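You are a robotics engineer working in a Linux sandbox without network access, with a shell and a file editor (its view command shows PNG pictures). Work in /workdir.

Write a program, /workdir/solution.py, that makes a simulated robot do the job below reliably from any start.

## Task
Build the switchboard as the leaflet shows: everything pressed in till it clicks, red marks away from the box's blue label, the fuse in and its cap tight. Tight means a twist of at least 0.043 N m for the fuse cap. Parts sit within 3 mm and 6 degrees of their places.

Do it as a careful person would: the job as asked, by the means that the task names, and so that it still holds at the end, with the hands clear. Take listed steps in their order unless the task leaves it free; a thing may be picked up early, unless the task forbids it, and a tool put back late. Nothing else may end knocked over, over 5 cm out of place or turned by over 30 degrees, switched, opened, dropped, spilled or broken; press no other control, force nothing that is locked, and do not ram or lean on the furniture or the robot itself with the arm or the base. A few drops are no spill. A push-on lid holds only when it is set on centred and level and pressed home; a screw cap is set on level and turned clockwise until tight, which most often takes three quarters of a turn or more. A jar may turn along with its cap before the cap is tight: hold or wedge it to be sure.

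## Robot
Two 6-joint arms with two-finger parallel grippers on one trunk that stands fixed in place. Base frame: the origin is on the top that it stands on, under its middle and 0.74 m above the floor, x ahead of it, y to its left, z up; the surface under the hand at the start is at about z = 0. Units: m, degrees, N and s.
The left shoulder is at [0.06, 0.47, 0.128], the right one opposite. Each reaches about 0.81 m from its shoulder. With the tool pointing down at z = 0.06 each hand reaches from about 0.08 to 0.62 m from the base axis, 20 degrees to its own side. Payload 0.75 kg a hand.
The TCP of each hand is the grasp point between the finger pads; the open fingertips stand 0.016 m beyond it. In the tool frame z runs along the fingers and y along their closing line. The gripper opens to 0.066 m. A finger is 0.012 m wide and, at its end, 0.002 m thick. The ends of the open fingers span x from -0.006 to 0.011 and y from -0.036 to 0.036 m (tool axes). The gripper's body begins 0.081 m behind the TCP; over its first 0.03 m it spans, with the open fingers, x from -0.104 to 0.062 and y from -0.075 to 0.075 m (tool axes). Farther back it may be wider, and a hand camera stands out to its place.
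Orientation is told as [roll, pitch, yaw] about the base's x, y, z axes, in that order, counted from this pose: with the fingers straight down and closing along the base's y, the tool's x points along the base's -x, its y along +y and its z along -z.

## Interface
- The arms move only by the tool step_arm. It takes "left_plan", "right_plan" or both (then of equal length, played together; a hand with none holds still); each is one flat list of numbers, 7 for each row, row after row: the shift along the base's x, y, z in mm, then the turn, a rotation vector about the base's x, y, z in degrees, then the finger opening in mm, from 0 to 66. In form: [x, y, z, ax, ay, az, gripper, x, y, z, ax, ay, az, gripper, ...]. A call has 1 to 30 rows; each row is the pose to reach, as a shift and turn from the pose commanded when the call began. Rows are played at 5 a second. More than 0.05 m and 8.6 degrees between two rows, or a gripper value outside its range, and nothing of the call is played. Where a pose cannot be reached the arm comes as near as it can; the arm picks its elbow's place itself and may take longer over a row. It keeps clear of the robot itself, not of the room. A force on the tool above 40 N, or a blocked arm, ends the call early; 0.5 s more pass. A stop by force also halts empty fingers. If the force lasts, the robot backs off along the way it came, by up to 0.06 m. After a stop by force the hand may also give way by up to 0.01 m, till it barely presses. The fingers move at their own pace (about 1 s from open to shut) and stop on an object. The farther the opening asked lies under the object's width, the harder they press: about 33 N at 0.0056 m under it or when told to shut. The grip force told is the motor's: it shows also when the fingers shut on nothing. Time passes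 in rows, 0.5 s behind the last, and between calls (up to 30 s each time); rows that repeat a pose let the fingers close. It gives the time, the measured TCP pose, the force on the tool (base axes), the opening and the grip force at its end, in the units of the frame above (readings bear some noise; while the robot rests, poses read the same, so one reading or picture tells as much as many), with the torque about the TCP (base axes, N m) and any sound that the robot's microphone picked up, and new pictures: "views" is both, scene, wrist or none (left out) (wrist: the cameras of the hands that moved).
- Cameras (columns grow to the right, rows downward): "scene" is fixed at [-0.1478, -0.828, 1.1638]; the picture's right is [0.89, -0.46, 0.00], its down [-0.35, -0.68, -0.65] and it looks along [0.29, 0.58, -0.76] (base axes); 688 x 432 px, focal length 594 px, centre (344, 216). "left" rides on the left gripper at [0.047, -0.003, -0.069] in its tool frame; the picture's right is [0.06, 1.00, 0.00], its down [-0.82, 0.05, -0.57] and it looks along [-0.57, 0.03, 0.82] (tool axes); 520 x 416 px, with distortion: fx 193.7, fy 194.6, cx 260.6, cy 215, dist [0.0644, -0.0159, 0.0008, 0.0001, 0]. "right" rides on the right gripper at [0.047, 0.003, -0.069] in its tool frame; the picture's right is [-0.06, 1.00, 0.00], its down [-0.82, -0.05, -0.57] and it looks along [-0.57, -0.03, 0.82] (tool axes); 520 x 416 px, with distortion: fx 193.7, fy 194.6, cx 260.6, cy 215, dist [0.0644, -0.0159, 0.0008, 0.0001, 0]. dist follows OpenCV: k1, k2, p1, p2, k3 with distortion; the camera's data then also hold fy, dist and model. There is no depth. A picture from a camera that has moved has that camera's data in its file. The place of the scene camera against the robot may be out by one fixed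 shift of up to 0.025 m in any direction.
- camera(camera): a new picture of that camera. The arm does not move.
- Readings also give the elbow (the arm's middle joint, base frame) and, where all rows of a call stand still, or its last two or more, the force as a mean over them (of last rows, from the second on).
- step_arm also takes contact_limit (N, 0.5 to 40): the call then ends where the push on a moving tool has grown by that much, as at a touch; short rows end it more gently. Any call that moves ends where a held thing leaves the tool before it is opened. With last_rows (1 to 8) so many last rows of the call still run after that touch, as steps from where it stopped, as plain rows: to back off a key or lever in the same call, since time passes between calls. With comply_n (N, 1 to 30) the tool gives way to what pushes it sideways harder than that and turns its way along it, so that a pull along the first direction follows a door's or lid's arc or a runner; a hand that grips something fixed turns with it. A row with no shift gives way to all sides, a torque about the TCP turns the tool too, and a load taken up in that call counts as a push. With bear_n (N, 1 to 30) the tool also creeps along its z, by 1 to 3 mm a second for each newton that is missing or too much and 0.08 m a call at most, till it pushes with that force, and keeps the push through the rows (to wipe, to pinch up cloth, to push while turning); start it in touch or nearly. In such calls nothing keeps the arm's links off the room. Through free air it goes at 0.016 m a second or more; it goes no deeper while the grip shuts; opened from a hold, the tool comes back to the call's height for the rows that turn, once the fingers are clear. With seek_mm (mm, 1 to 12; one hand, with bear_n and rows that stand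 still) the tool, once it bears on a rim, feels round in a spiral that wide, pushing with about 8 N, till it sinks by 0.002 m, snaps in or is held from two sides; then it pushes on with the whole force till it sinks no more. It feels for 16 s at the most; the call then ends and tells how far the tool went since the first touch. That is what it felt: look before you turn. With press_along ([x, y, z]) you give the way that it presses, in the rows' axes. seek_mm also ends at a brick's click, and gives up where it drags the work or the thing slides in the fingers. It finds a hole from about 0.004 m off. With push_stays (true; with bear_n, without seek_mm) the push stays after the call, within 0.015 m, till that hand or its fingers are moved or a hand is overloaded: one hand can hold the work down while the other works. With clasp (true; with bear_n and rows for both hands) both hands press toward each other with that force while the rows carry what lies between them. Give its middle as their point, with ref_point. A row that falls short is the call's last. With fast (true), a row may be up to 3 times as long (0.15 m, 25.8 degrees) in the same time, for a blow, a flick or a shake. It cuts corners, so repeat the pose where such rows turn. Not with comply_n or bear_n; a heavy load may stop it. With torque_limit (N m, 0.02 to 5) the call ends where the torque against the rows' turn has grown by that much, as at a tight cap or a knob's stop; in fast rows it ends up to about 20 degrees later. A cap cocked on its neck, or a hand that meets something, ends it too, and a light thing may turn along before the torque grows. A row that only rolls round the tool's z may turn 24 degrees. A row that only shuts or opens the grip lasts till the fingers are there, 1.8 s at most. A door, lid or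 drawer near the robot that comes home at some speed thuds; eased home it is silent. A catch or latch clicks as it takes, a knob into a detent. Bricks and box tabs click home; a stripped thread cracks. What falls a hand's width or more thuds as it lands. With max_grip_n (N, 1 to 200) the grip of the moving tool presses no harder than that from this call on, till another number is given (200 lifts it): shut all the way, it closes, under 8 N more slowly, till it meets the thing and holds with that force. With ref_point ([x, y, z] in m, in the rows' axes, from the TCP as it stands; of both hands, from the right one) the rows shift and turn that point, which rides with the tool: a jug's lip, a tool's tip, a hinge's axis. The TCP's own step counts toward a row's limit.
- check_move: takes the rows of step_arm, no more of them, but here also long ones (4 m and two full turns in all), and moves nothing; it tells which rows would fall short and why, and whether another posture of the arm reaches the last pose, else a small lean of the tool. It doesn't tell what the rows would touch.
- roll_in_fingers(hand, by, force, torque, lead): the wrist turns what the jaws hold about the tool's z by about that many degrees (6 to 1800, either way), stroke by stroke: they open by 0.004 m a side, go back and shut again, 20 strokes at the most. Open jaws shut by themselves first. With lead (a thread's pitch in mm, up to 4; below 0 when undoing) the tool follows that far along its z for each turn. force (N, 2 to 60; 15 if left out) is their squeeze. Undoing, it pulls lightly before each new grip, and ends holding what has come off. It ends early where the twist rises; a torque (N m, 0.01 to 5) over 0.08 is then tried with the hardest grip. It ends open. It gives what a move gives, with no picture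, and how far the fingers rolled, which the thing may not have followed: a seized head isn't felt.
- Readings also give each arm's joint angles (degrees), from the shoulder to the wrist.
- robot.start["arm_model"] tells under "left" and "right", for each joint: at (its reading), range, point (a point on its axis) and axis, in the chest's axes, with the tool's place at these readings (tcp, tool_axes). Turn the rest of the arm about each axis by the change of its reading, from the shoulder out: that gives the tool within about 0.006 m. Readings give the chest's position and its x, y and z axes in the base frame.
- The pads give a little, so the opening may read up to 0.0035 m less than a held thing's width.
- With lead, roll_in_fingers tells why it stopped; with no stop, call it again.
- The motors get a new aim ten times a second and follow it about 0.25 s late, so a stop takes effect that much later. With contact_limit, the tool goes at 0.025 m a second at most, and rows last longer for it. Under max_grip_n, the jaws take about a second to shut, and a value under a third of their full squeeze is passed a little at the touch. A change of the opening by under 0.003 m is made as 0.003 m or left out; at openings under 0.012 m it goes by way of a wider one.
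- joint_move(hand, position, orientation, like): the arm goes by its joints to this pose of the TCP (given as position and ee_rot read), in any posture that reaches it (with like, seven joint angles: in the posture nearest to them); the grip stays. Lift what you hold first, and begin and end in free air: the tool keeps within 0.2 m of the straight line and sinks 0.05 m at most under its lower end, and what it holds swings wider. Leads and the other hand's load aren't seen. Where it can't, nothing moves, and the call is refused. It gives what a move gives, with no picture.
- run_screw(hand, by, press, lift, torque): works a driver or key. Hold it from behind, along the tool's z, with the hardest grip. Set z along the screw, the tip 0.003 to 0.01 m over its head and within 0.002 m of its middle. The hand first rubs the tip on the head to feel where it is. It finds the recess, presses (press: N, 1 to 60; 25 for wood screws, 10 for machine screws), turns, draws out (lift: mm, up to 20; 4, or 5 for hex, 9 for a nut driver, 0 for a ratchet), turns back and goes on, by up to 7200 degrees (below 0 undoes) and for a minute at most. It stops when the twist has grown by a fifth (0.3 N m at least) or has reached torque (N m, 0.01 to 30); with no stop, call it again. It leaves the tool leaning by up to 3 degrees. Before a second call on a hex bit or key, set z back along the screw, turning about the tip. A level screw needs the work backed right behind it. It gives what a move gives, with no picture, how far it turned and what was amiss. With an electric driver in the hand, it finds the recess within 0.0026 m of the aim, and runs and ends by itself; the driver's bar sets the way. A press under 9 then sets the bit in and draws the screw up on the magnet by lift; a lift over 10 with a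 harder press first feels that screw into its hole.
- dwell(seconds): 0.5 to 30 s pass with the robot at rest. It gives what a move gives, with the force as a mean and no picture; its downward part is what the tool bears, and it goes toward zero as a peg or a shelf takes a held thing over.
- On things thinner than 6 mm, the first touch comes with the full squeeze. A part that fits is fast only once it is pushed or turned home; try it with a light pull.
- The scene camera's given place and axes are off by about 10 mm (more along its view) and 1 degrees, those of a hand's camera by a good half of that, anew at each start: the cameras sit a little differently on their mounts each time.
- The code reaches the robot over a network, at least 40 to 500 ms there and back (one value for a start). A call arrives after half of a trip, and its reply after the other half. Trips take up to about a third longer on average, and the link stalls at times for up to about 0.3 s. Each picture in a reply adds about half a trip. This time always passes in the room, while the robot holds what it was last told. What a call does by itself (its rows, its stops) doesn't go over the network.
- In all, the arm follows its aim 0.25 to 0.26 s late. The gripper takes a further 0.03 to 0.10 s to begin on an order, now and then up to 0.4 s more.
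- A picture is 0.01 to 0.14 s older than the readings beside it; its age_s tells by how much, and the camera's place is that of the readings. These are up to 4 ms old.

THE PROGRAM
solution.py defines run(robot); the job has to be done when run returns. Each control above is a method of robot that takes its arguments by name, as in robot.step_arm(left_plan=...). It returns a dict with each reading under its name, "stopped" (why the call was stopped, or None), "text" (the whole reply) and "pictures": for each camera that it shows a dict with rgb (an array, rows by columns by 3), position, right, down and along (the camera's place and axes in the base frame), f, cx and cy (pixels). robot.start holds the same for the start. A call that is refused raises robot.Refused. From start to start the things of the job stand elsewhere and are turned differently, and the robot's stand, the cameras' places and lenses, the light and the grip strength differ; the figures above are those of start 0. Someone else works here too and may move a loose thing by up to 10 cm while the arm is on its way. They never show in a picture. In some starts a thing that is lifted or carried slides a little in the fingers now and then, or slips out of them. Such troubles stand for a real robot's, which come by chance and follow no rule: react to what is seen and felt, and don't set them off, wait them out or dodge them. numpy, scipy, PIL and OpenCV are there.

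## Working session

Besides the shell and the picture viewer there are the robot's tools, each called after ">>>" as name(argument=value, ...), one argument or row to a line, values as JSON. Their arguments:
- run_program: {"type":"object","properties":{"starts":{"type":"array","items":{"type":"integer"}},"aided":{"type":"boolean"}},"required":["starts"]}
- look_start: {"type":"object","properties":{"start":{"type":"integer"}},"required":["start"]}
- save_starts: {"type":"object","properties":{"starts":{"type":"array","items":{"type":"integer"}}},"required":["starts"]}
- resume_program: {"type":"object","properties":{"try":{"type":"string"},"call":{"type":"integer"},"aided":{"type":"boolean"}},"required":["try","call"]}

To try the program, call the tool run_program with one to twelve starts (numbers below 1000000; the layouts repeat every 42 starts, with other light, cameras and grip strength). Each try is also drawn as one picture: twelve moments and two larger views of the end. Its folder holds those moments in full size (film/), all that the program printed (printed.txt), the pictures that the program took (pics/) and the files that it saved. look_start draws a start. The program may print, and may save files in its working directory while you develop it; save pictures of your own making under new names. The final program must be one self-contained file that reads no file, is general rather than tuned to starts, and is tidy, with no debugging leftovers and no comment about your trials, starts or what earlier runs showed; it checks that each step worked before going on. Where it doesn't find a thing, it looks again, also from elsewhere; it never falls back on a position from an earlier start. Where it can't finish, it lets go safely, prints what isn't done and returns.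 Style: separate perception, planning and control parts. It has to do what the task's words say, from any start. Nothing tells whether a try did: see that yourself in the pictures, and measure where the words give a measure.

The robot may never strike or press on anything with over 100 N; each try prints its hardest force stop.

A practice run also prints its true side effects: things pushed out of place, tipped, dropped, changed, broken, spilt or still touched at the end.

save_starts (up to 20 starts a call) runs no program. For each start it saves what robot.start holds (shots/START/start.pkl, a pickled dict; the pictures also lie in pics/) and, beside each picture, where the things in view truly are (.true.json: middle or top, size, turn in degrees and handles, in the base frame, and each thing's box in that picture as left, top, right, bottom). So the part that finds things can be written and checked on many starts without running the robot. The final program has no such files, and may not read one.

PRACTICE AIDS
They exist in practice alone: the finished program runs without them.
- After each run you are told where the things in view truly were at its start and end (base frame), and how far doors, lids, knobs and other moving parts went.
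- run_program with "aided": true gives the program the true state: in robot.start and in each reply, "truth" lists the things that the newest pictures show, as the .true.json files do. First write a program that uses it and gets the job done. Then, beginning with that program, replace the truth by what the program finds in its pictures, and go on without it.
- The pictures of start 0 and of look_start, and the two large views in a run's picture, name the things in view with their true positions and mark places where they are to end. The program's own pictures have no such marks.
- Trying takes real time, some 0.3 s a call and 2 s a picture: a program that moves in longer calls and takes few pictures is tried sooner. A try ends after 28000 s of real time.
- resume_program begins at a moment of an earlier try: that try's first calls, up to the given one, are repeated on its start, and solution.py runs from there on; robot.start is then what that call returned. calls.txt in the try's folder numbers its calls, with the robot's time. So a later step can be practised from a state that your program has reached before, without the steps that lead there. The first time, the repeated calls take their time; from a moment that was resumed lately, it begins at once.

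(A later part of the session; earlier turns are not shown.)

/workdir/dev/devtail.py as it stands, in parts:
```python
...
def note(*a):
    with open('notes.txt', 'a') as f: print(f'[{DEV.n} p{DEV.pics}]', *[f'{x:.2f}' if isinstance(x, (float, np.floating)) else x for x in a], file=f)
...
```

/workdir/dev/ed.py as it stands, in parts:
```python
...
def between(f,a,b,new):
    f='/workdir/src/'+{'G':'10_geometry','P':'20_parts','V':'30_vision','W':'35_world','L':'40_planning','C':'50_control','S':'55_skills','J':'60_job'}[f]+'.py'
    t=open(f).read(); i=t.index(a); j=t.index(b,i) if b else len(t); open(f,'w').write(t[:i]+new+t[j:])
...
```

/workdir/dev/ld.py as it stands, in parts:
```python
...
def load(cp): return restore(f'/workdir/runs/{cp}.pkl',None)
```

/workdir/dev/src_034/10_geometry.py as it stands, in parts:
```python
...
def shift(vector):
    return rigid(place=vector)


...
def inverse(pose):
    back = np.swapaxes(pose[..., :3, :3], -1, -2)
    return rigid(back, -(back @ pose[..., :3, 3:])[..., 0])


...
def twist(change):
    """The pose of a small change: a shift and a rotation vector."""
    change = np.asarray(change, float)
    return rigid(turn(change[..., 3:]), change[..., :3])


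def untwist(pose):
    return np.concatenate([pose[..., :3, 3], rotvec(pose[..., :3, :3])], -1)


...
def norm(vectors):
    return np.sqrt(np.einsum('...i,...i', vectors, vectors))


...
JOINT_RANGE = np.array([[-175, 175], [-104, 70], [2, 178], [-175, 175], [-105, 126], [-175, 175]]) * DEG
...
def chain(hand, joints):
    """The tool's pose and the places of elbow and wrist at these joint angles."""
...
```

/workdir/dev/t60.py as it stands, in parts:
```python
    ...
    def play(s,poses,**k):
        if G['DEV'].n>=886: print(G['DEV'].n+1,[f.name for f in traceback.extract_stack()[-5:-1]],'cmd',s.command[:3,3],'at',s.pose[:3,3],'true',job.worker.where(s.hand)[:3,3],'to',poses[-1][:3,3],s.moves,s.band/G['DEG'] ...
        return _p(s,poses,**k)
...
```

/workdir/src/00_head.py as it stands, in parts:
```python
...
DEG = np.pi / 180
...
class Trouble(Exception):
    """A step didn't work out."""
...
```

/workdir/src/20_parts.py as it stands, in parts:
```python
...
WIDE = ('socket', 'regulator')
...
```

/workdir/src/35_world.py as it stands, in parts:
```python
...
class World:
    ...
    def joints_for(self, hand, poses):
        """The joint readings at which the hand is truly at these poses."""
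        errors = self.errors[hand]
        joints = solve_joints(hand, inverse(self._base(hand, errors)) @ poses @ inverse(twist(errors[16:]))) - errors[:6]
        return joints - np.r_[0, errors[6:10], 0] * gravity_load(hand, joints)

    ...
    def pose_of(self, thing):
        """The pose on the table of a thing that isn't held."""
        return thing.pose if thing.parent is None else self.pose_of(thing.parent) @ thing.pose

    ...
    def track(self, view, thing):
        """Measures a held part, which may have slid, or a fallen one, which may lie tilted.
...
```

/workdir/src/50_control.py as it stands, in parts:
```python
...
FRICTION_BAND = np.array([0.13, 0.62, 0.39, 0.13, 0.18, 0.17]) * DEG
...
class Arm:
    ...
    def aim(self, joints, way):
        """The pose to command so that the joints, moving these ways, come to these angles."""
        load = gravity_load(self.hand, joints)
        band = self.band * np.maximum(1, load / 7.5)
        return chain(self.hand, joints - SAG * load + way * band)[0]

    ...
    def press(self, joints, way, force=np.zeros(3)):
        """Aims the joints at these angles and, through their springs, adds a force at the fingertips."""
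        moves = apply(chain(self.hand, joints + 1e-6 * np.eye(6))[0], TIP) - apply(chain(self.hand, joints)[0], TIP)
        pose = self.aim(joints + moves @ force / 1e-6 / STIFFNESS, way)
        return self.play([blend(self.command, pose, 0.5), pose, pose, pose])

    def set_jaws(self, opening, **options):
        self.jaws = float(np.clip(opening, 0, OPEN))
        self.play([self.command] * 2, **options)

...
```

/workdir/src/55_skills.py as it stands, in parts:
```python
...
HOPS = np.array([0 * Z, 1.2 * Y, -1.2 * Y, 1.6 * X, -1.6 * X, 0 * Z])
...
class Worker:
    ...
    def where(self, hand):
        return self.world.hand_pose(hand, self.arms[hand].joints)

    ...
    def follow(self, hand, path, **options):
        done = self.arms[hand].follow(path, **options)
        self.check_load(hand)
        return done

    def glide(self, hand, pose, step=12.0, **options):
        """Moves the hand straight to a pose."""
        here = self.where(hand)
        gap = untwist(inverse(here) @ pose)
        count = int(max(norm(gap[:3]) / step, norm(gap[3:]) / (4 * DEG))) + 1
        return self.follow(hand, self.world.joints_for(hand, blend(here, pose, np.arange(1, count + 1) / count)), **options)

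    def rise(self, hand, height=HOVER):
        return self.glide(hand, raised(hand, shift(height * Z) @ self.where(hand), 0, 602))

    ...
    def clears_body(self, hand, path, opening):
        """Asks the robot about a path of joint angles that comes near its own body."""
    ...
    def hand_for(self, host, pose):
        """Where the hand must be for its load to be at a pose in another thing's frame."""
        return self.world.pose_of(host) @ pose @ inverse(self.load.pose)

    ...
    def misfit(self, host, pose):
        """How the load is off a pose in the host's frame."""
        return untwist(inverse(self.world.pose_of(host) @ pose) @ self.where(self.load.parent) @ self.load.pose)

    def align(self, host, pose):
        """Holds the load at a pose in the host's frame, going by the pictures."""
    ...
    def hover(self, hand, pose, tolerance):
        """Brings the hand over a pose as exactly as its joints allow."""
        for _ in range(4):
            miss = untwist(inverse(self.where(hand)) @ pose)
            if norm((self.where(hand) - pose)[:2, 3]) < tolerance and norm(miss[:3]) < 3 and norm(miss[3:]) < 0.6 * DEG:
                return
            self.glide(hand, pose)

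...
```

```bash
cd /workdir; sed -n 1,260p src/40_planning.py
```

```text
# ======================================================================================================
# Planning
# ======================================================================================================

HOVER, JAW_ROOM = 40.0, 14.0
LEAFLET_SLOPE = 1.42


class Grips:
    """Ways to pinch a part: the tool's poses in the part's frame, the widths, and what speaks against each.

    A pinch is its middle, the closing line, the width, how far the tips reach past the middle, and its cost.
    Sheltered ones lie under an overhang, and can't be reached from the part's top.
    """

    def __init__(self, pinches, sheltered=()):
        poses, widths, costs = [], [], []
        for number, (middle, closing, width, depth, cost) in enumerate([*pinches, *sheltered]):
            first = X if abs(closing[2]) > 0.9 else -Z
            for across in (closing, -closing):
                along = turn(np.arange(48)[:, None] * 7.5 * DEG * across) @ first
                if number >= len(pinches):
                    along = along[along[:, 2] > -0.1]
                rotation = np.stack([np.cross(across, along), np.broadcast_to(across, along.shape), along], -1)
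                poses += list(rigid(rotation, middle + depth * along) @ shift(-TIP))
                widths += [width] * len(along)
                costs += [cost] * len(along)
        self.poses, self.widths, self.costs = np.array(poses), np.array(widths), np.array(costs)


def module_grips(kind):
    half, top = SHAPES[kind].high[0], min(SHAPES[kind].high[2], 34)
    pinches = [((0, 0, 26.5), Y, 45, 6, 0), ((0, 0, 26.5), X, 2 * half, 3.5, 1)]
    pinches += [((0, y, 26.5), X, 2 * half, 3.5, 5) for y in both(17)]
    if kind in WIDE:
        pinches += [((x, 0, 26.5), Y, 45, 5, 5) for x in both(17)]
    else:
        pinches += [((0, y, top / 2), Z, top, 5, 4 + abs(y) / 5) for y in (0, -14, 14)]
    return Grips(pinches, [((0, 0, 11), Y, 38.2, 6, 2)] + [((0, y, 9), X, 2 * half - 3.4, 3.5, 8) for y in both(11)])


def round_pinches(height, width, depth, cost=0):
    return [((0, 0, height), turn(angle * DEG * Z) @ X, width, depth, cost) for angle in range(0, 180, 15)]


GRIPS = {kind: module_grips(kind) for kind in NARROW + WIDE}
GRIPS.update({
    'frame': Grips([((x, 0, height), Y, 58.6, depth, abs(x) / 20 + cost) for x in (0, -25, 25, -50, 50)
                    for height, depth, cost in ((5, 2.8, 0), (6, 1.5, 1))]
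                   + [((x, y, 6), Y, 6.4, 1.5, 10) for x in (0, -40, 40) for y in both(26.1)]),
    'knob': Grips(round_pinches(9, 24.8, 4.5) + round_pinches(8, 24.8, 1, 4)[::2]),
    'fuse cap': Grips(round_pinches(11, 18.3, 5) + round_pinches(9, 18.3, 1.5, 4)[::2]),
    'fuse': Grips(round_pinches(26, 6, 2) + [((0, 0, z), Y, 6, -2, 4) for z in (6, 26)])})
TURNING_GRIPS = Grips([((0, 0, 12), Y, 18.3, 5.5, 0)]).poses[np.r_[0:5, 44:48]]
TURNING_STEP = 8 * DEG

# Parts are pressed with the shut fingertips, a frame with a fingertip on each long rim.
TIP_POKES, RIM_POKES = Grips(round_pinches(0, 0, 0)), Grips([((0, 0, 0), Y, 51, 0, 0)])


def hand_outline():
    """Points on a hand, with how they spread as the jaws open, the room they want and the least they need."""
    points, spreads = [], []
    for back in (0, 5, 11, 19, 30, 44, 60, 78):
        for x in np.linspace(TIP_REAR[0] + EDGE_REAR[0] * back, TIP_FRONT[0] + EDGE_FRONT[0] * back, 2 + back // 25):
            for y in (0, JAW_ROOM / 2 + 2 + EDGE_FRONT[1] * back):
                points += [(x, side * y, TIP[2] - back) for side in both(1)]
                spreads += both(0.5)
    body = lattice(np.linspace(-104, 62, 9), np.linspace(-75, 75, 9), (-81, -115))
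    rim = (np.abs(body[:, 0] + 21) > 82) | (np.abs(body[:, 1]) > 74)
    body = body[rim | ((body[:, 2] > -90) & (np.arange(len(body)) % 4 == 0))]
    points = np.concatenate([points, body, lattice([64], (-22, 0, 22), [-57]), rod(45, (-150, -190, -230), sides=8)])
    spreads = np.pad(spreads, (0, len(points) - len(spreads)))
    back = np.minimum(TIP[2] - points[:, 2], 96)
    return points, spreads, 3.5 + 0.25 * back, 0.7 + 0.04 * back


OUTLINE, OUTLINE_SPREAD, ROOM_WANTED, ROOM_NEEDED = hand_outline()


def hand_points(poses, widths):
    """The outlines of hands at these poses, their jaws about things of these widths."""
    return apply(poses, OUTLINE) + (np.reshape(widths, (-1, 1)) * OUTLINE_SPREAD)[..., None] * poses[:, None, :3, 1]


def off_the_table(poses, widths, most=9):
    """Hand poses, raised as far as they need to be to keep clear of the table."""
    lack = (ROOM_NEEDED + 0.3 - hand_points(poses, widths)[..., 2]).max(1, initial=0)
    return shift(np.minimum(lack, most)[:, None] * Z) @ poses


class Relief:
    """How high the unknown things on the table may be, from the lines of sight that end on the bare table."""

    CELL, CORNER, SIZE = 8.0, np.array([-240.0, -840, 0]), (145, 211, 46)
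    LEVELS = np.array([0, 8, 16, 28, 40, 56, 72, 96, 120, 152, 184, 224, 264, 304])

    def __init__(self):
        self.places = lattice(*[np.arange(count) for count in self.SIZE[:2]]) * self.CELL + self.CORNER[:2]
        self.heights = np.full(len(self.places), 330.0)
        self.bare = np.zeros(len(self.places), bool)
        self.distances, self.sides = np.full(self.SIZE, 100.0), (-500, 500)

    def carve(self, view, camera):
        table = cv2.erode((view.labels == TABLE).astype(np.uint8), np.ones((4, 4), np.uint8)).astype(np.int8)
        near = norm(self.places - camera[:2, 3]) < 2.2 * camera[2, 3]
        for level in self.LEVELS[self.LEVELS < camera[2, 3] - 20]:
            cells = np.flatnonzero(near & (self.heights > level))
            points = np.c_[self.places[cells], np.full(len(cells), level)]
            steep = norm(points[:, :2] - camera[:2, 3]) < 3 * (camera[2, 3] - level)
            free = cells[steep & (view.label_at(apply(inverse(camera), points), table) == 1)]
            self.heights[free], self.bare[free] = level, self.bare[free] | (level == 0)

    def update(self, world):
        """Leaves out what is known by its shape, and what lies beside the table, and works out the distances."""
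        flat, grid = np.pad(self.places, ((0, 0), (0, 1))), self.SIZE[:2]
        for thing in world.standing():
            pose = world.pose_of(thing)
            gaps = thing.shape.distance(apply(inverse(pose), flat + apply(pose, thing.shape.middle)[2] * Z))
            self.heights[gaps < 20], self.bare[gaps < 8] = 0, True
        for middle, radius in FEET:
            self.heights[norm(self.places - middle) < radius + 25] = 0
        heights = ndimage.grey_opening(self.heights.reshape(grid), (2, 2))
        bare, ahead = ndimage.binary_opening(self.bare.reshape(grid)), self.places[:, 0].reshape(grid)
        covered = ~bare & (ndimage.uniform_filter1d(1.0 * bare, 15, axis=0, origin=-7) < 0.2) & (ahead > 400)
        foot = ndimage.median_filter(np.where(covered, ahead, np.inf).min(0), 5)
        heights = np.where(ahead >= foot, np.minimum(LEAFLET_SLOPE * (ahead - foot + self.CELL), 330), heights)
        sides = np.flatnonzero(bare.sum(0) > 25)
        self.sides = sides[[0, -1]] * self.CELL + self.CORNER[1]
        heights[:, :sides[0] + 3] = heights[:, sides[-1] - 2:] = heights[ahead < FEET[1][0][0]] = 0
        solid = np.arange(self.SIZE[2]) * self.CELL < heights[..., None]
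        self.distances = ndimage.distance_transform_edt(~solid) * self.CELL

    def distance(self, points):
        cells = np.clip(np.rint((points - self.CORNER) / self.CELL).astype(int), 0, np.array(self.SIZE) - 1)
        return self.distances[cells[..., 0], cells[..., 1], cells[..., 2]]


class Carry:
    """One carry of a part: with which hand and grip, and to where."""

    def __init__(self, hand, grip, width, target, final, cost):
        self.hand, self.grip, self.width, self.target, self.final, self.cost = hand, grip, width, target, final, cost


class Planner:
    """Chooses grips, places to set things down, viewpoints, and the ways between."""

    def __init__(self, world):
        self.world, self.relief = world, Relief()

    def gaps(self, points, without=(), horizon=30):
        """How far points are from the things and the robot's own posts, up to a horizon."""
        flat = points.reshape(-1, 3)
        gaps = np.minimum(self.relief.distance(flat), horizon)
        x, y, z = np.array(flat.T, np.float32)
        for middle, radius in POSTS:
            near = np.flatnonzero((x < middle[0] + radius + horizon) & (np.abs(y - middle[1]) < radius + horizon))
            gaps[near] = np.minimum(gaps[near], norm(flat[near, :2] - middle) - radius)
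        low = np.flatnonzero(z < 80 + horizon)
        x, y, z = x[low], y[low], z[low]
        for shape, pose in FOOTINGS:
            near = low[(x < pose[0, 3] + shape.high[0] + horizon) & (np.abs(y - pose[1, 3]) < shape.high[1] + horizon)]
            gaps[near] = np.minimum(gaps[near], shape.gap(flat[near] - pose[:3, 3]))
        for thing in self.world.standing():
            if thing not in without:
                pose = self.world.pose_of(thing)
                corners = apply(pose, thing.shape.corners)
                least, most = (corners.min(0) - horizon).tolist(), (corners.max(0) + horizon).tolist()
                near = low[(x > least[0]) & (x < most[0]) & (y > least[1]) & (y < most[1]) & (z < most[2])]
                local = apply(inverse(pose), flat[near])
                distance = thing.shape.distance(local)
                if thing.parent is not None:
                    distance[distance < 4] = np.maximum(distance[distance < 4], thing.shape.gap(local[distance < 4]).clip(max=4))
                gaps[near] = np.minimum(gaps[near], distance)
        return gaps.reshape(points.shape[:-1])

    def crowding(self, poses, widths, without=()):
        """For hand poses, how much room is lacking: 0 with all that is wanted, 1 with just what is needed."""
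        points = hand_points(poses, widths)
        crowding = ((ROOM_WANTED - points[..., 2]) / (ROOM_WANTED - ROOM_NEEDED)).max(1, initial=0)
        fit = crowding <= 1
        lack = (ROOM_WANTED - self.gaps(points[fit], without)) / (ROOM_WANTED - ROOM_NEEDED)
        crowding[fit] = np.maximum(crowding[fit], lack.max(1, initial=0))
        return crowding

    def room_cost(self, poses, widths, without=()):
        crowding = self.crowding(poses, widths, without)
        return np.where(crowding > 1, np.inf, 5 * crowding ** 2)

    def posture_cost(self, hand, poses):
        """Grows toward the end of the arm's reach, the joints' stops and the straight wrist."""
        joints = self.world.joints_for(hand, poses) / DEG
        spare = np.minimum(joints - JOINT_RANGE[:, 0] / DEG, JOINT_RANGE[:, 1] / DEG - joints).min(-1)
        lack = np.stack([(18 - spare) / 13, (50 - joints[..., 2]) / 26, (35 - joints[..., 4]) / 22]).clip(0)
        return np.where(lack.max(0) > 1, np.inf, 3 * (lack ** 2).sum(0))

    def in_the_open(self, place):
        """Whether a place is on our side of the table, and clear of everything tall."""
        return self.relief.sides[0] < place[1] < SHOULDER['left'][1] + 30 and self.relief.distance(place + 70 * Z) > 24

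    def staging_places(self, thing):
        """Free spots on the table, spread over each arm's side and the ground that both can reach."""
        spots = lattice(np.arange(120, 521, 20), np.arange(-500, 501, 20), [12])
        room = np.min([self.gaps(spots, [thing], 90), *((spots[:, 1:2] - self.relief.sides) * (1, -1) - 40).T], 0)
        reach = np.array([norm(spots[:, :2] - SHOULDER[hand][:2]) for hand in HANDS])
        chosen = []
        for wish, count in ((-np.maximum(reach.max(0) - 560, 0), 8), (-np.abs(reach[0] - 380) / 4, 6),
                            (-np.abs(reach[1] - 380) / 4, 6)):
            worth = np.where(room > 25, room + 0.6 * wish, -np.inf)
            for _ in range(count):
                for spot in chosen:
                    worth[norm(spots - spot) < 50] = -np.inf
                if np.isfinite(worth.max()):
                    chosen.append(spots[worth.argmax()])
        return chosen

    def staging_poses(self, thing):
        """Groups of poses to set a part down in: upright, or as it rests now, or on the way between."""
        rests = thing.shape.rests
        up = -thing.pose[2, :3] if thing.parent in HANDS else self.world.pose_of(thing)[2, :3]
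        if thing.kind == 'knob':
            level = thing.pose[1, :3] if thing.parent in HANDS else np.cross(Z, up)
            rests = [rests[0], rests[1] @ planar(0, 0, round(-3 - heading(level) / (30 * DEG)) * 30 * DEG), rests[2]]
        now = np.argmax([rest[2, :3] @ up for rest in rests])
        useful = {0, now, *((1, 2) if now == 5 or thing.parent in HANDS else (1,) if now == 2 and len(rests) == 3 else ())}
        useful &= set(range(len(rests)))
        if thing.kind == 'fuse':
            useful = [1]
        yaws = np.arange(0, 360, 30) * DEG
        return [planar(x, y, yaws) @ rests[k] for x, y, _ in self.staging_places(thing) for k in useful]

    def next_carry(self, thing, goals, goal_costs, allowed, width=None, host=None):
        """The first of the cheapest series of carries that brings a part to one of the goals, or None.

        Without goals it is to stand upright anywhere. A held part, of this width, keeps its grip for now.
        """
        grips, held = GRIPS[thing.kind], thing.parent in HANDS
        tools, widths, grip_costs = grips.poses, grips.widths, grips.costs
        if held:
            tools, widths = np.concatenate([tools, [inverse(thing.pose)]]), np.r_[widths, width]
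            grip_costs = np.r_[grip_costs, np.inf]
        groups = [np.eye(4)[None] if held else self.world.pose_of(thing)[None], np.reshape(goals, (-1, 4, 4))]
        groups += self.staging_poses(thing)
        places, group = np.concatenate(groups), np.repeat(np.arange(len(groups)), [len(g) for g in groups])
        lean = np.arccos(np.clip(-places[:, 2, :3] @ tools[:, :3, 2].T, -1, 1))
        level = np.abs(places[:, 2, :3] @ tools[:, :3, 1].T) < np.where(np.isfinite(grip_costs) & (group > 0)[:, None], 0.15, 0.6)
        place, tool = np.nonzero((lean < 56 * DEG) & level & (group >= held)[:, None])
        poses = places[place] @ tools[tool]
        cost = np.full((len(places), 2, len(tools)), np.inf, np.float32)
        for side, hand in enumerate(HANDS):
            within = norm(poses[:, :3, 3] - HAND_LENGTH * poses[:, :3, 2] - SHOULDER[hand]) < 625
            cost[place[within], side, tool[within]] = (
                self.posture_cost(hand, shift(HOVER * Z) @ poses[within])
                + (lean[place, tool] / DEG / np.where(group[place] == 1, 13, 45))[within] ** 2)
        ends = np.full(len(places), np.inf)
        ends[group == 1] = goal_costs
        if not len(goals):
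            ends[(group > 1) & (places[:, 2, 2] > 0.99)] = 0
        checked, asked = set(), set()
```

```bash
cd /workdir; sed -n 260,432p src/40_planning.py; cat dev/ed.py; cat dev/sum.sh
```

```text
        checked, asked = set(), set()
        while True:
            steps, total = self._cheapest_carries(cost, ends, grip_costs, HANDS.index(thing.parent) if held else None)
            if not steps:
                return None
            unchecked = {group[index] for index, _, _ in steps} - checked
            for number in unchecked:
                members = np.flatnonzero(group == number)
                index, tool = np.nonzero(np.isfinite(cost[members]).any(1))
                poses, as_held = places[members[index]] @ tools[tool], np.isinf(grip_costs[tool])
                poses[as_held] = off_the_table(poses[as_held], widths[tool][as_held])
                cost[members[index], :, tool] += self.room_cost(poses, widths[tool], [thing, host])[:, None]
                if number > 1:
                    points = apply(places[members], thing.shape.points[::6])
                    room = self.gaps(points, [thing]).min(1)
                    cost[members] += np.where(room < 8, np.inf, (np.maximum(30 - room, 0) / 12) ** 2)[:, None, None]
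            checked |= unchecked
            if unchecked:
                continue
            for index, side, tool in set(steps) - asked:
                asked.add((index, side, tool))
                if not allowed(HANDS[side], places[index] @ tools[tool], widths[tool]):
                    cost[index, side, tool] = np.inf
            if all(np.isfinite(cost[step]) for step in steps):
                index, side, tool = steps[0 if held else 1]
                note('  plan', thing.kind, total, [(HANDS[s][0], int(group[i]), int(lean[i, t] / DEG), round(float(cost[i, s, t]), 1)) for i, s, t in steps], len(checked), len(asked))  #D
                return Carry(HANDS[side], tools[tool], widths[tool], places[index], group[index] == 1, total)

    @staticmethod
    def _cheapest_carries(cost, ends, grip_costs, holder):
        """The takings and settings down, as (place, hand, grip), of the best way from place 0 or from a hand."""
        stages, to_go = [], ends
        for _ in range(4):
            arrive = cost + to_go[:, None, None].astype(np.float32)
            onward = arrive.min(0)
            stages.append((to_go, arrive.argmin(0), onward + grip_costs + 6))
            better = np.minimum(ends, (cost + stages[-1][2].astype(np.float32)).min((1, 2)))
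            if np.allclose(better, to_go):
                break
            to_go = better
        _, target, onward = stages[-1]
        if holder is None:
            steps, place, total = [], 0, (cost[0] + onward).min()
        else:
            place = target[holder, -1]
            steps, total = [(place, holder, cost.shape[2] - 1)], cost[place, holder, -1] + stages[-1][0][place]
            stages.pop()
        if not np.isfinite(total):
            return [], total
        for _, target, onward in stages[::-1]:
            if np.isinf(ends[place]):
                side, tool = np.unravel_index((cost[place] + onward).argmin(), onward.shape)
                steps += [(place, side, tool), (target[side, tool], side, tool)]
                place = target[side, tool]
        return steps, total

    def laying_pose(self, thing, width):
        """Where the hand, pointing down, can let its load down on the table just as it hangs."""
        height = max(-apply(rigid(DOWN) @ thing.pose, thing.shape.corners)[:, 2].min(), TIP[2] + 2)
        yaws = np.arange(0, 360, 30) * DEG
        poses = np.concatenate([planar(x, y, yaws, height) for x, y, _ in self.staging_places(thing)]) @ rigid(DOWN)
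        return poses[(self.posture_cost(thing.parent, shift(HOVER * Z) @ poses) + 9 * self.crowding(poses, width)).argmin()]

    def poke(self, thing, spot, hands):
        """The hand, pose and opening with which the fingertips bear best on a spot of a part in the box."""
        pokes = RIM_POKES if thing.kind == 'frame' else TIP_POKES
        poses, opening = self.world.pose_of(thing) @ shift(spot) @ pokes.poses[pokes.poses[:, 2, 2] < -0.7], pokes.widths[0]
        contents = [other for other in self.world.things if other.parent is self.world.box]
        cost = (angle_between(poses[:, :3, 2], -Z) / (12 * DEG)) ** 2 + self.room_cost(poses, opening - JAW_ROOM, contents)
        costs = np.array([cost + self.posture_cost(hand, shift(HOVER * Z) @ poses) + 2 * (hand != hands[0]) for hand in hands])
        side, best = np.unravel_index(costs.argmin(), costs.shape)
        if np.isinf(costs.min()):
            raise Trouble(f'the {thing.kind} is out of reach for pressing')
        return hands[side], poses[best], opening

    def stroke(self, seat, grips, hands, without):
        """The hand, and its poses in a seat's frame, for a long and upright clockwise turn about the seat's axis."""
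        spins, options = planar(0, 0, -np.arange(0, 2 * np.pi - 1e-6, TURNING_STEP)), []
        for hand, grip in itertools.product(hands, grips):
            poses = seat @ spins @ grip
            free = self.posture_cost(hand, shift(HOVER * Z) @ poses) + self.room_cost(poses, 18, without) < 7
            counts = [np.r_[np.roll(free, -first), False].argmin() for first in range(len(free))]
            if max(counts) > 1:
                cost = (angle_between(grip[:3, 2], -Z) / (10 * DEG)) ** 2 + 40 / (max(counts) - 1)
                options.append((cost, hand, np.roll(spins, -np.argmax(counts), 0)[:max(counts)] @ grip))
        if not options:
            raise Trouble('there is no room to turn the cap')
        return min(options, key=lambda option: option[0])[1:]

    def viewpoints(self, point, facing=Z, distances=(150, 200, 260), tried=(), hands=HANDS, without=()):
        """Hands and poses from which a point is seen squarely to a face and unlike before, the best first."""
        azimuth, height, distance, aside = lattice(np.arange(0, 360, 15) * DEG, np.array([30, 42, 55, 70, 85]) * DEG,
                                                   distances, np.array([0, 15, 28]) * DEG).T
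        toward = np.c_[np.cos(azimuth) * np.cos(height), np.sin(azimuth) * np.cos(height), np.sin(height)]
        right = np.c_[-np.sin(azimuth), np.cos(azimuth), 0 * azimuth]
        along = (turn(-aside[:, None] * right) @ -toward[..., None])[..., 0]
        cameras = rigid(np.stack([right, np.cross(along, right), along], -1), point + distance[:, None] * toward)
        cost = aside - 3 * np.log(np.maximum(toward @ facing - 0.15, 1e-4) * (150 / distance) ** 2)
        for before in tried:
            cost += 6 * np.maximum(1 - norm(cameras[:, :3, 3] - before) / 90, 0)
        scene = [(thing.shape, shift(-point) @ self.world.pose_of(thing)) for thing in self.world.standing() if thing not in without]
        cost += 8 * np.isfinite(render(scene, toward)[0])
        options = []
        for hand in hands:
            poses = cameras @ inverse(self.world.mounts[hand])
            total = cost + self.posture_cost(hand, poses)
            best = np.argsort(total)[:300]
            total = total[best] + 2 * self.room_cost(shift(-15 * Z) @ poses[best], OPEN - JAW_ROOM)
            options += [(worth, hand, pose) for worth, pose in zip(total, poses[best]) if worth < 18]
        options.sort(key=lambda option: option[0])
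        while options:
            _, hand, pose = options[0]
            yield hand, pose
            options = [option for option in options if option[1] != hand or norm(option[2][:3, 3] - pose[:3, 3]) > 45]

    def routes(self, hand, joints, goal, width, load=None):
        """Paths of joint angles to a pose, straight or over a higher or nearer way, the clearest first."""
        world, options = self.world, []
        start, end = world.hand_pose(hand, joints), world.joints_for(hand, goal)
        for height, reach in ((0, 700), (100, 595), (150, 590), (220, 570), (220, 440), (300, 540), (300, 420)):
            corners = [joints, end]
            if height:
                corners[1:1] = [within_range(world.joints_for(hand, raised(hand, pose, height, reach))) for pose in (start, goal)]
            path = np.concatenate([joint_steps(a, b) for a, b in zip(corners, corners[1:])])
            poses = np.array([world.hand_pose(hand, angles) for angles in path])
            crowding = self.crowding(poses, width)
            low = apply(poses, TIP[None])
            if load is not None:
                low = apply(poses @ load.pose, load.shape.points[::10])
            gaps = np.minimum(self.gaps(low), low[..., 2]).min(1)
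            crowding = np.maximum(crowding, (28 - gaps) / 22)
            options.append((len(path) / 30 + (crowding ** 2).sum() + 50 * np.maximum(crowding - 0.9, 0).sum(), path))
        note('  route', [round(float(o[0]), 1) for o in options]) if min(o[0] for o in options) > 5 else 0  #D
        options.sort(key=lambda option: option[0])
        return [path for cost, path in options if cost < 2 * options[0][0] + 25]


POSTS = [(FEET[0][0], 40)] + [(SHOULDER[hand][:2], 70) for hand in HANDS]


def raised(hand, pose, height, reach):
    """A pose lifted to a height, and drawn in till the wrist is within a reach of the shoulder."""
    pose = shift(max(height - pose[2, 3], 0) * Z) @ pose
    wrist = pose[:3, 3] - HAND_LENGTH * pose[:3, 2] - SHOULDER[hand]
    allowed = np.sqrt(max(reach ** 2 - wrist[2] ** 2, 200 ** 2))
    return shift(min(allowed / norm(wrist[:2]) - 1, 0) * wrist * (1, 1, 0)) @ pose


def within_range(joints):
    return np.clip(joints, JOINT_RANGE[:, 0] + 5 * DEG, JOINT_RANGE[:, 1] - 5 * DEG)


def near_the_body(poses):
    return min((norm(poses[..., :2, 3] - middle) - radius).min() for middle, radius in POSTS) < 170


def joint_steps(first, last):
    count = int((np.abs(last - first) / (np.array([3, 3, 4, 7, 5, 7]) * DEG)).max()) + 1
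    return first + (last - first) * np.arange(1, count + 1)[:, None] / count


def radial_pose(hand, azimuth, reach, height, lean=0):
    """The hand pointing down, its camera toward the shoulder. The azimuth counts toward the other arm."""
    return (shift(SHOULDER[hand] * (1, 1, 0)) @ planar(0, 0, -SIDE[hand] * azimuth * DEG)
            @ rigid(turn(-lean * DEG * Y) @ DOWN, (reach, 0, height)))


def survey_poses(hand, aside=0):
    outer = hand == 'right'
    for reach, height, lean, azimuths in ((200, 270, -20, (-25, 35, 95)[not outer:]), (300, 270, 0, (85, 50, 15, -20)[:3 + outer]),
                                          (410, 250, 0, (-25, 5, 40, 75)[not outer:]), (470, 240, 20, (62, 40, 17, -5)[:3 + outer])):
        for azimuth in azimuths:
            yield radial_pose(hand, azimuth + aside, reach, height, lean)
def sub(f,a,b,n=1):
    f='/workdir/src/'+{'G':'10_geometry','P':'20_parts','V':'30_vision','W':'35_world','L':'40_planning','C':'50_control','S':'55_skills','J':'60_job'}[f]+'.py'
    t=open(f).read(); assert t.count(a)>=1,(f,a); open(f,'w').write(t.replace(a,b) if n==0 else t.replace(a,b,n))
def between(f,a,b,new):
    f='/workdir/src/'+{'G':'10_geometry','P':'20_parts','V':'30_vision','W':'35_world','L':'40_planning','C':'50_control','S':'55_skills','J':'60_job'}[f]+'.py'
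    t=open(f).read(); i=t.index(a); j=t.index(b,i) if b else len(t); open(f,'w').write(t[:i]+new+t[j:])
G,P,V,W,L,C,S,J='GPVWLCSJ'
#!/bin/bash
cd /workdir; for d in runs/$1_*; do echo "== $d"; grep -E "TROUBLE|CRASH|SEARCH|SLID|gone|stop |SEATED (cap|knob)|refind|route|cpu|check " $d/notes.txt | cut -c1-${2:-150}; echo "hops: $(grep -c '  insert \[' $d/notes.txt) fails: $(grep -c 'False score' $d/notes.txt)"; done; date
```

```bash
cd /workdir; cp -r src dev/src_041; grep -n "options\|\.follow(\|set_jaws(" src/5*.py src/6*.py; cat dev/devtail.py
```

```text
src/50_control.py:57:    def play(self, poses, **options):
src/50_control.py:69:            self.reply = self.robot.step_arm(**{f'{self.hand}_plan': self.rows(rows[:count])}, **options)
src/50_control.py:79:    def follow(self, path, **options):
src/50_control.py:88:        if not self.play(poses + [poses[-1]] * 2 + [self.aim(path[-1], 0)], **options):
src/50_control.py:105:    def set_jaws(self, opening, **options):
src/50_control.py:107:        self.play([self.command] * 2, **options)
src/55_skills.py:29:    def follow(self, hand, path, **options):
src/55_skills.py:30:        done = self.arms[hand].follow(path, **options)
src/55_skills.py:34:    def glide(self, hand, pose, step=12.0, **options):
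src/55_skills.py:39:        return self.follow(hand, self.world.joints_for(hand, blend(here, pose, np.arange(1, count + 1) / count)), **options)
src/55_skills.py:96:            if self.follow(hand, next((path for path in paths if self.clears_body(hand, path, arm.jaws)), paths[0])):
src/55_skills.py:146:                arm.set_jaws(opening)
src/55_skills.py:197:        arm.set_jaws(0)
src/55_skills.py:201:            arm.set_jaws(carry.width + JAW_ROOM)
src/55_skills.py:224:        self.arms[hand].set_jaws(self.width + room)
src/55_skills.py:378:        arm.set_jaws(0)
src/55_skills.py:384:        arm.set_jaws(CAP_OPENING)
src/55_skills.py:398:        self.arms[hand].set_jaws(opening)
# ---------------- development only ----------------
import pickle, time as _time, os as _os, traceback as _tb
np.set_printoptions(suppress=True, linewidth=200, precision=2)
cv2.setNumThreads(1)
_LOG = []
_T0 = _time.process_time()
def note(*a):
    with open('notes.txt', 'a') as f: print(f'[{DEV.n} p{DEV.pics}]', *[f'{x:.2f}' if isinstance(x, (float, np.floating)) else x for x in a], file=f)
def extra(r):
    return ' | '.join(l for l in r['text'].split('\n') if not l.startswith(('left_', 'right_', 'chest', 'time_s', 'left joints', 'right joints')))[:400]
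class DEV:
    n = 0; pics = 0; truth = []
class Tap:
    def __init__(s, robot):
        s._r = robot; s.start = robot.start; s.Refused = robot.Refused; DEV.truth = robot.start.get('truth', [])
        _LOG.append(('start', {}, s._slim(robot.start)))
    def _slim(s, r):
        r = dict(r)
        if r.get('pictures'): r['pictures'] = {k: {**v, 'rgb': cv2.imencode('.png', np.ascontiguousarray(v['rgb']), [cv2.IMWRITE_PNG_COMPRESSION, 1])[1]} for k, v in r['pictures'].items()}
        return r
    def __getattr__(s, name):
        def call(**kw):
            r = getattr(s._r, name)(**kw); DEV.n += 1; DEV.pics += len(r.get('pictures') or {})
            if 'truth' in r and r.get('pictures'): DEV.truth = r['truth']
            _LOG.append((name, kw, s._slim(r))); return r
        return call
import sys as _sys, types as _types
def mm(T): return untwist(T)/[1,1,1,DEG,DEG,DEG]
def _register():
    m = _types.ModuleType('solmod'); _sys.modules['solmod'] = m
    for k, v in list(globals().items()):
        if isinstance(v, type) and v.__module__ in (__name__, 'solmod', 'builtins') and k[0].isupper():
            try: v.__module__ = 'solmod'; setattr(m, k, v)
            except TypeError: pass
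class _P(pickle.Pickler):
    def persistent_id(s, o): return 'robot' if isinstance(o, Tap) else 'view' if isinstance(o, View) else None
def checkpoint(name, state):
    state.worker.troubles, keep = None, state.worker.troubles
    try: _checkpoint(name, state)
    finally: state.worker.troubles = keep
def _checkpoint(name, state):
    _register(); note('CHECKPOINT', name, 'call', DEV.n)
    with open(f'cp_{name}.pkl', 'wb') as f: _P(f).dump((DEV.n, state))
def restore(path, robot):
    _register()
    class U(pickle.Unpickler):
        def persistent_load(s, p): return robot if p == 'robot' else None
    DEV.n, state = U(open(path, 'rb')).load(); return state
_run = run
def run(robot):
    try: _run(Tap(robot))
    except Exception: note('CRASH', _tb.format_exc()); print(_tb.format_exc()[-900:])
    finally:
        note('cpu', _time.process_time() - _T0); pickle.dump(_LOG, open('log.pkl', 'wb'))
VERBOSE = False
def fallen_case(world, views, kind):
    _register()
    class P(pickle.Pickler):
        def persistent_id(s, o): return 'view' if isinstance(o, View) and not any(o is v for v in views) else None
    with open(f'fallen_{DEV.n}.pkl', 'wb') as f: P(f).dump((DEV.truth, (world, views, kind)))
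```

```bash
cd /workdir; dev/e <<'E'
between(C,"    def follow(self, path, **options):","    def press(", '''    def follow(self, path, free=False):
        """Takes the joints along a path of angles, and leaves them at rest in the middle of their friction.

        What they fall short by teaches their friction, and where the robot's own command stands. A wide miss is
        taken at its word only where the path ends in free air.
        """
        path, before = np.array(path), self.joints
        steps = np.diff(np.vstack([before, path]), axis=0)
        ways = np.sign(steps) * (np.abs(steps) > 0.03 * DEG / len(path))
        poses = list(self.aim(path, ways))
        if not self.play(poses + [poses[-1]] * 2 + [self.aim(path[-1], 0)]):
            return False
        short = (path[-1] - self.joints) * np.abs(ways[-1])
        meant, reached = chain(self.hand, np.array([path[-1], path[-1] - short]))[0]
        miss = untwist(inverse(meant) @ reached)
        size = max(norm(miss[:3]) / 6, norm(miss[3:]) / (1.5 * DEG))
        note('   WIDE', self.hand, free, self.moves, miss / [1, 1, 1, DEG, DEG, DEG], short / DEG) if size > 1 else 0  #D
        self.moves = min(self.moves + 1, 2 if free and size > 1.5 else 4)
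        self.command = self.command @ twist(miss / max(self.moves, size * self.moves ** 2 / 5))
        if size < 1.5:
            self.band = np.clip(self.band + 0.07 * np.clip(short * ways[-1], -1.5 * DEG, 1.5 * DEG) * (0.3, 1, 1, 0, 0, 0),
                                0.7 * FRICTION_BAND, 1.5 * FRICTION_BAND)
        return True

''')
sub(C,"def set_jaws(self, opening, **options):","def set_jaws(self, opening):")
sub(C,"self.play([self.command] * 2, **options)","self.play([self.command] * 2)")
sub(S,"""    def follow(self, hand, path, **options):
        done = self.arms[hand].follow(path, **options)""","""    def follow(self, hand, path, free):
        done = self.arms[hand].follow(path, free)""")
sub(S,"def glide(self, hand, pose, step=12.0, **options):","def glide(self, hand, pose, step=12.0, free=False):")
sub(S,"np.arange(1, count + 1) / count)), **options)","np.arange(1, count + 1) / count)), free)")
sub(S,"shift(height * Z) @ self.where(hand), 0, 602))","shift(height * Z) @ self.where(hand), 0, 602), free=height > 20)")
sub(S,"""            if self.follow(hand, next((path for path in paths if self.clears_body(hand, path, arm.jaws)), paths[0])):
""","""            path = next((path for path in paths if self.clears_body(hand, path, arm.jaws)), paths[0])
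            if self.follow(hand, path, free=True):
""")
sub(S,"self.busy, self.load, self.width, self.failed_grips = None, None, 0.0, []","self.busy, self.load, self.width, self.jolted, self.failed_grips = None, None, 0.0, False, []")
sub(S,"""                arm.press(self.world.joints_for(hand, shift(height * Z) @ pose), way)
                return height""","""                arm.press(self.world.joints_for(hand, shift(height * Z) @ pose), way)
                self.jolted = True
                return height""")
sub(S,'''        """Takes a picture and brings the map up to date with it."""
''','''        """Takes a picture and brings the map up to date with it.

        The fuse is so small that its grip tells its pose better than a picture, till it has met something.
        """
''')
sub(S,"""        if self.load is not None:
            self.world.track(view, self.load)""","""        if self.load is not None and (self.load.kind != 'fuse' or self.jolted):
            self.world.track(view, self.load)""")
sub(S,"self.load, self.width = thing, carry.width","self.load, self.width, self.jolted = thing, carry.width, False")
sub(S,"""        return self.world.pose_of(host) @ pose @ inverse(self.load.pose)
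""","""        pose = self.world.pose_of(host) @ pose @ inverse(self.load.pose)
        if self.planner.strain(self.load.parent, pose).max() > 1.3:
            raise Trouble(f'the place of the {self.load.kind} is out of reach in this grip')
        return pose
""")
sub(S,"""                return
            self.glide(hand, pose)

    def insert""","""                return
            self.glide(hand, pose)
        if norm((self.where(hand) - pose)[:3, 3]) > 5:
            raise Trouble(f'the {hand} hand does not get to where it should')

    def insert""")
sub(S,"""        hand = self.load.parent
        for hop in lead_in * HOPS:
            self.align(host, shift((entry + 5) * Z) @ goal)
            pose = self.hand_for(host, shift(hop) @ goal)
            self.hover(hand, shift((entry + 4) * Z) @ pose, 0.6)""","""        hand, clear = self.load.parent, entry + 1 + 3 * lead_in
        for hop in lead_in * HOPS:
            self.align(host, shift((clear + 1) * Z) @ goal)
            pose = self.hand_for(host, shift(hop) @ goal)
            self.hover(hand, shift(clear * Z) @ pose, 0.6)""")
sub(S,"if norm(miss[:2]) < 2.5 and miss[2] < entry - (5.5","if borne < 2.5 or norm(miss[:2]) < 2.5 and miss[2] < entry - (5.5")
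sub(S,"self.rise(hand, entry + 5 - self.misfit(host, goal)[2])","self.rise(hand, clear + 1 - self.misfit(host, goal)[2])")
between(L,"    def posture_cost(self, hand, poses):","    def in_the_open",'''    def strain(self, hand, poses):
        """How near poses are to the joints' stops, the end of the arm's reach and the straight wrist; 1 is too near."""
        joints = self.world.joints_for(hand, poses) / DEG
        spare = np.minimum(joints - JOINT_RANGE[:, 0] / DEG, JOINT_RANGE[:, 1] / DEG - joints).min(-1)
        return np.stack([(18 - spare) / 13, (50 - joints[..., 2]) / 26, (35 - joints[..., 4]) / 22]).clip(0)

    def posture_cost(self, hand, poses):
        strain = self.strain(hand, poses)
        return np.where(strain.max(0) > 1, np.inf, 3 * (strain ** 2).sum(0))

''')
E
sed -i 's/TROUBLE|CRASH/TROUBLE|WIDE|CRASH/' dev/sum.sh; python dev/build.py; grep -n "BODY_HEIGHT\|NECK_TOP\|FUSE_SEAT\|SHAFT_TOP\|FACE_HEIGHT" src/20_parts.py | head
```

```text
2668 lines
13:BODY_HEIGHT, FACE_HEIGHT, KNOB_HEIGHT = 22.0, 31.0, 16.0
121:    solids = [('dark', np.concatenate([foot, cuboid(both(body), both(19.1), (3, BODY_HEIGHT))])),
122:              ('white', cuboid(both(cap), both(22.5), (BODY_HEIGHT, FACE_HEIGHT)))]
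140:PRINT = (30, FACE_HEIGHT + 0.1)
170:SLOTS = [(kind, shift((x * PITCH, y, PLATE_TOP - BODY_HEIGHT))) for kind, x, y in (
177:FACE_SEAT, FUSE_SEAT, NECK_TOP, SHAFT_TOP = shift(FACE_HEIGHT * Z), shift(14 * Z), 35.2, 40.5
```

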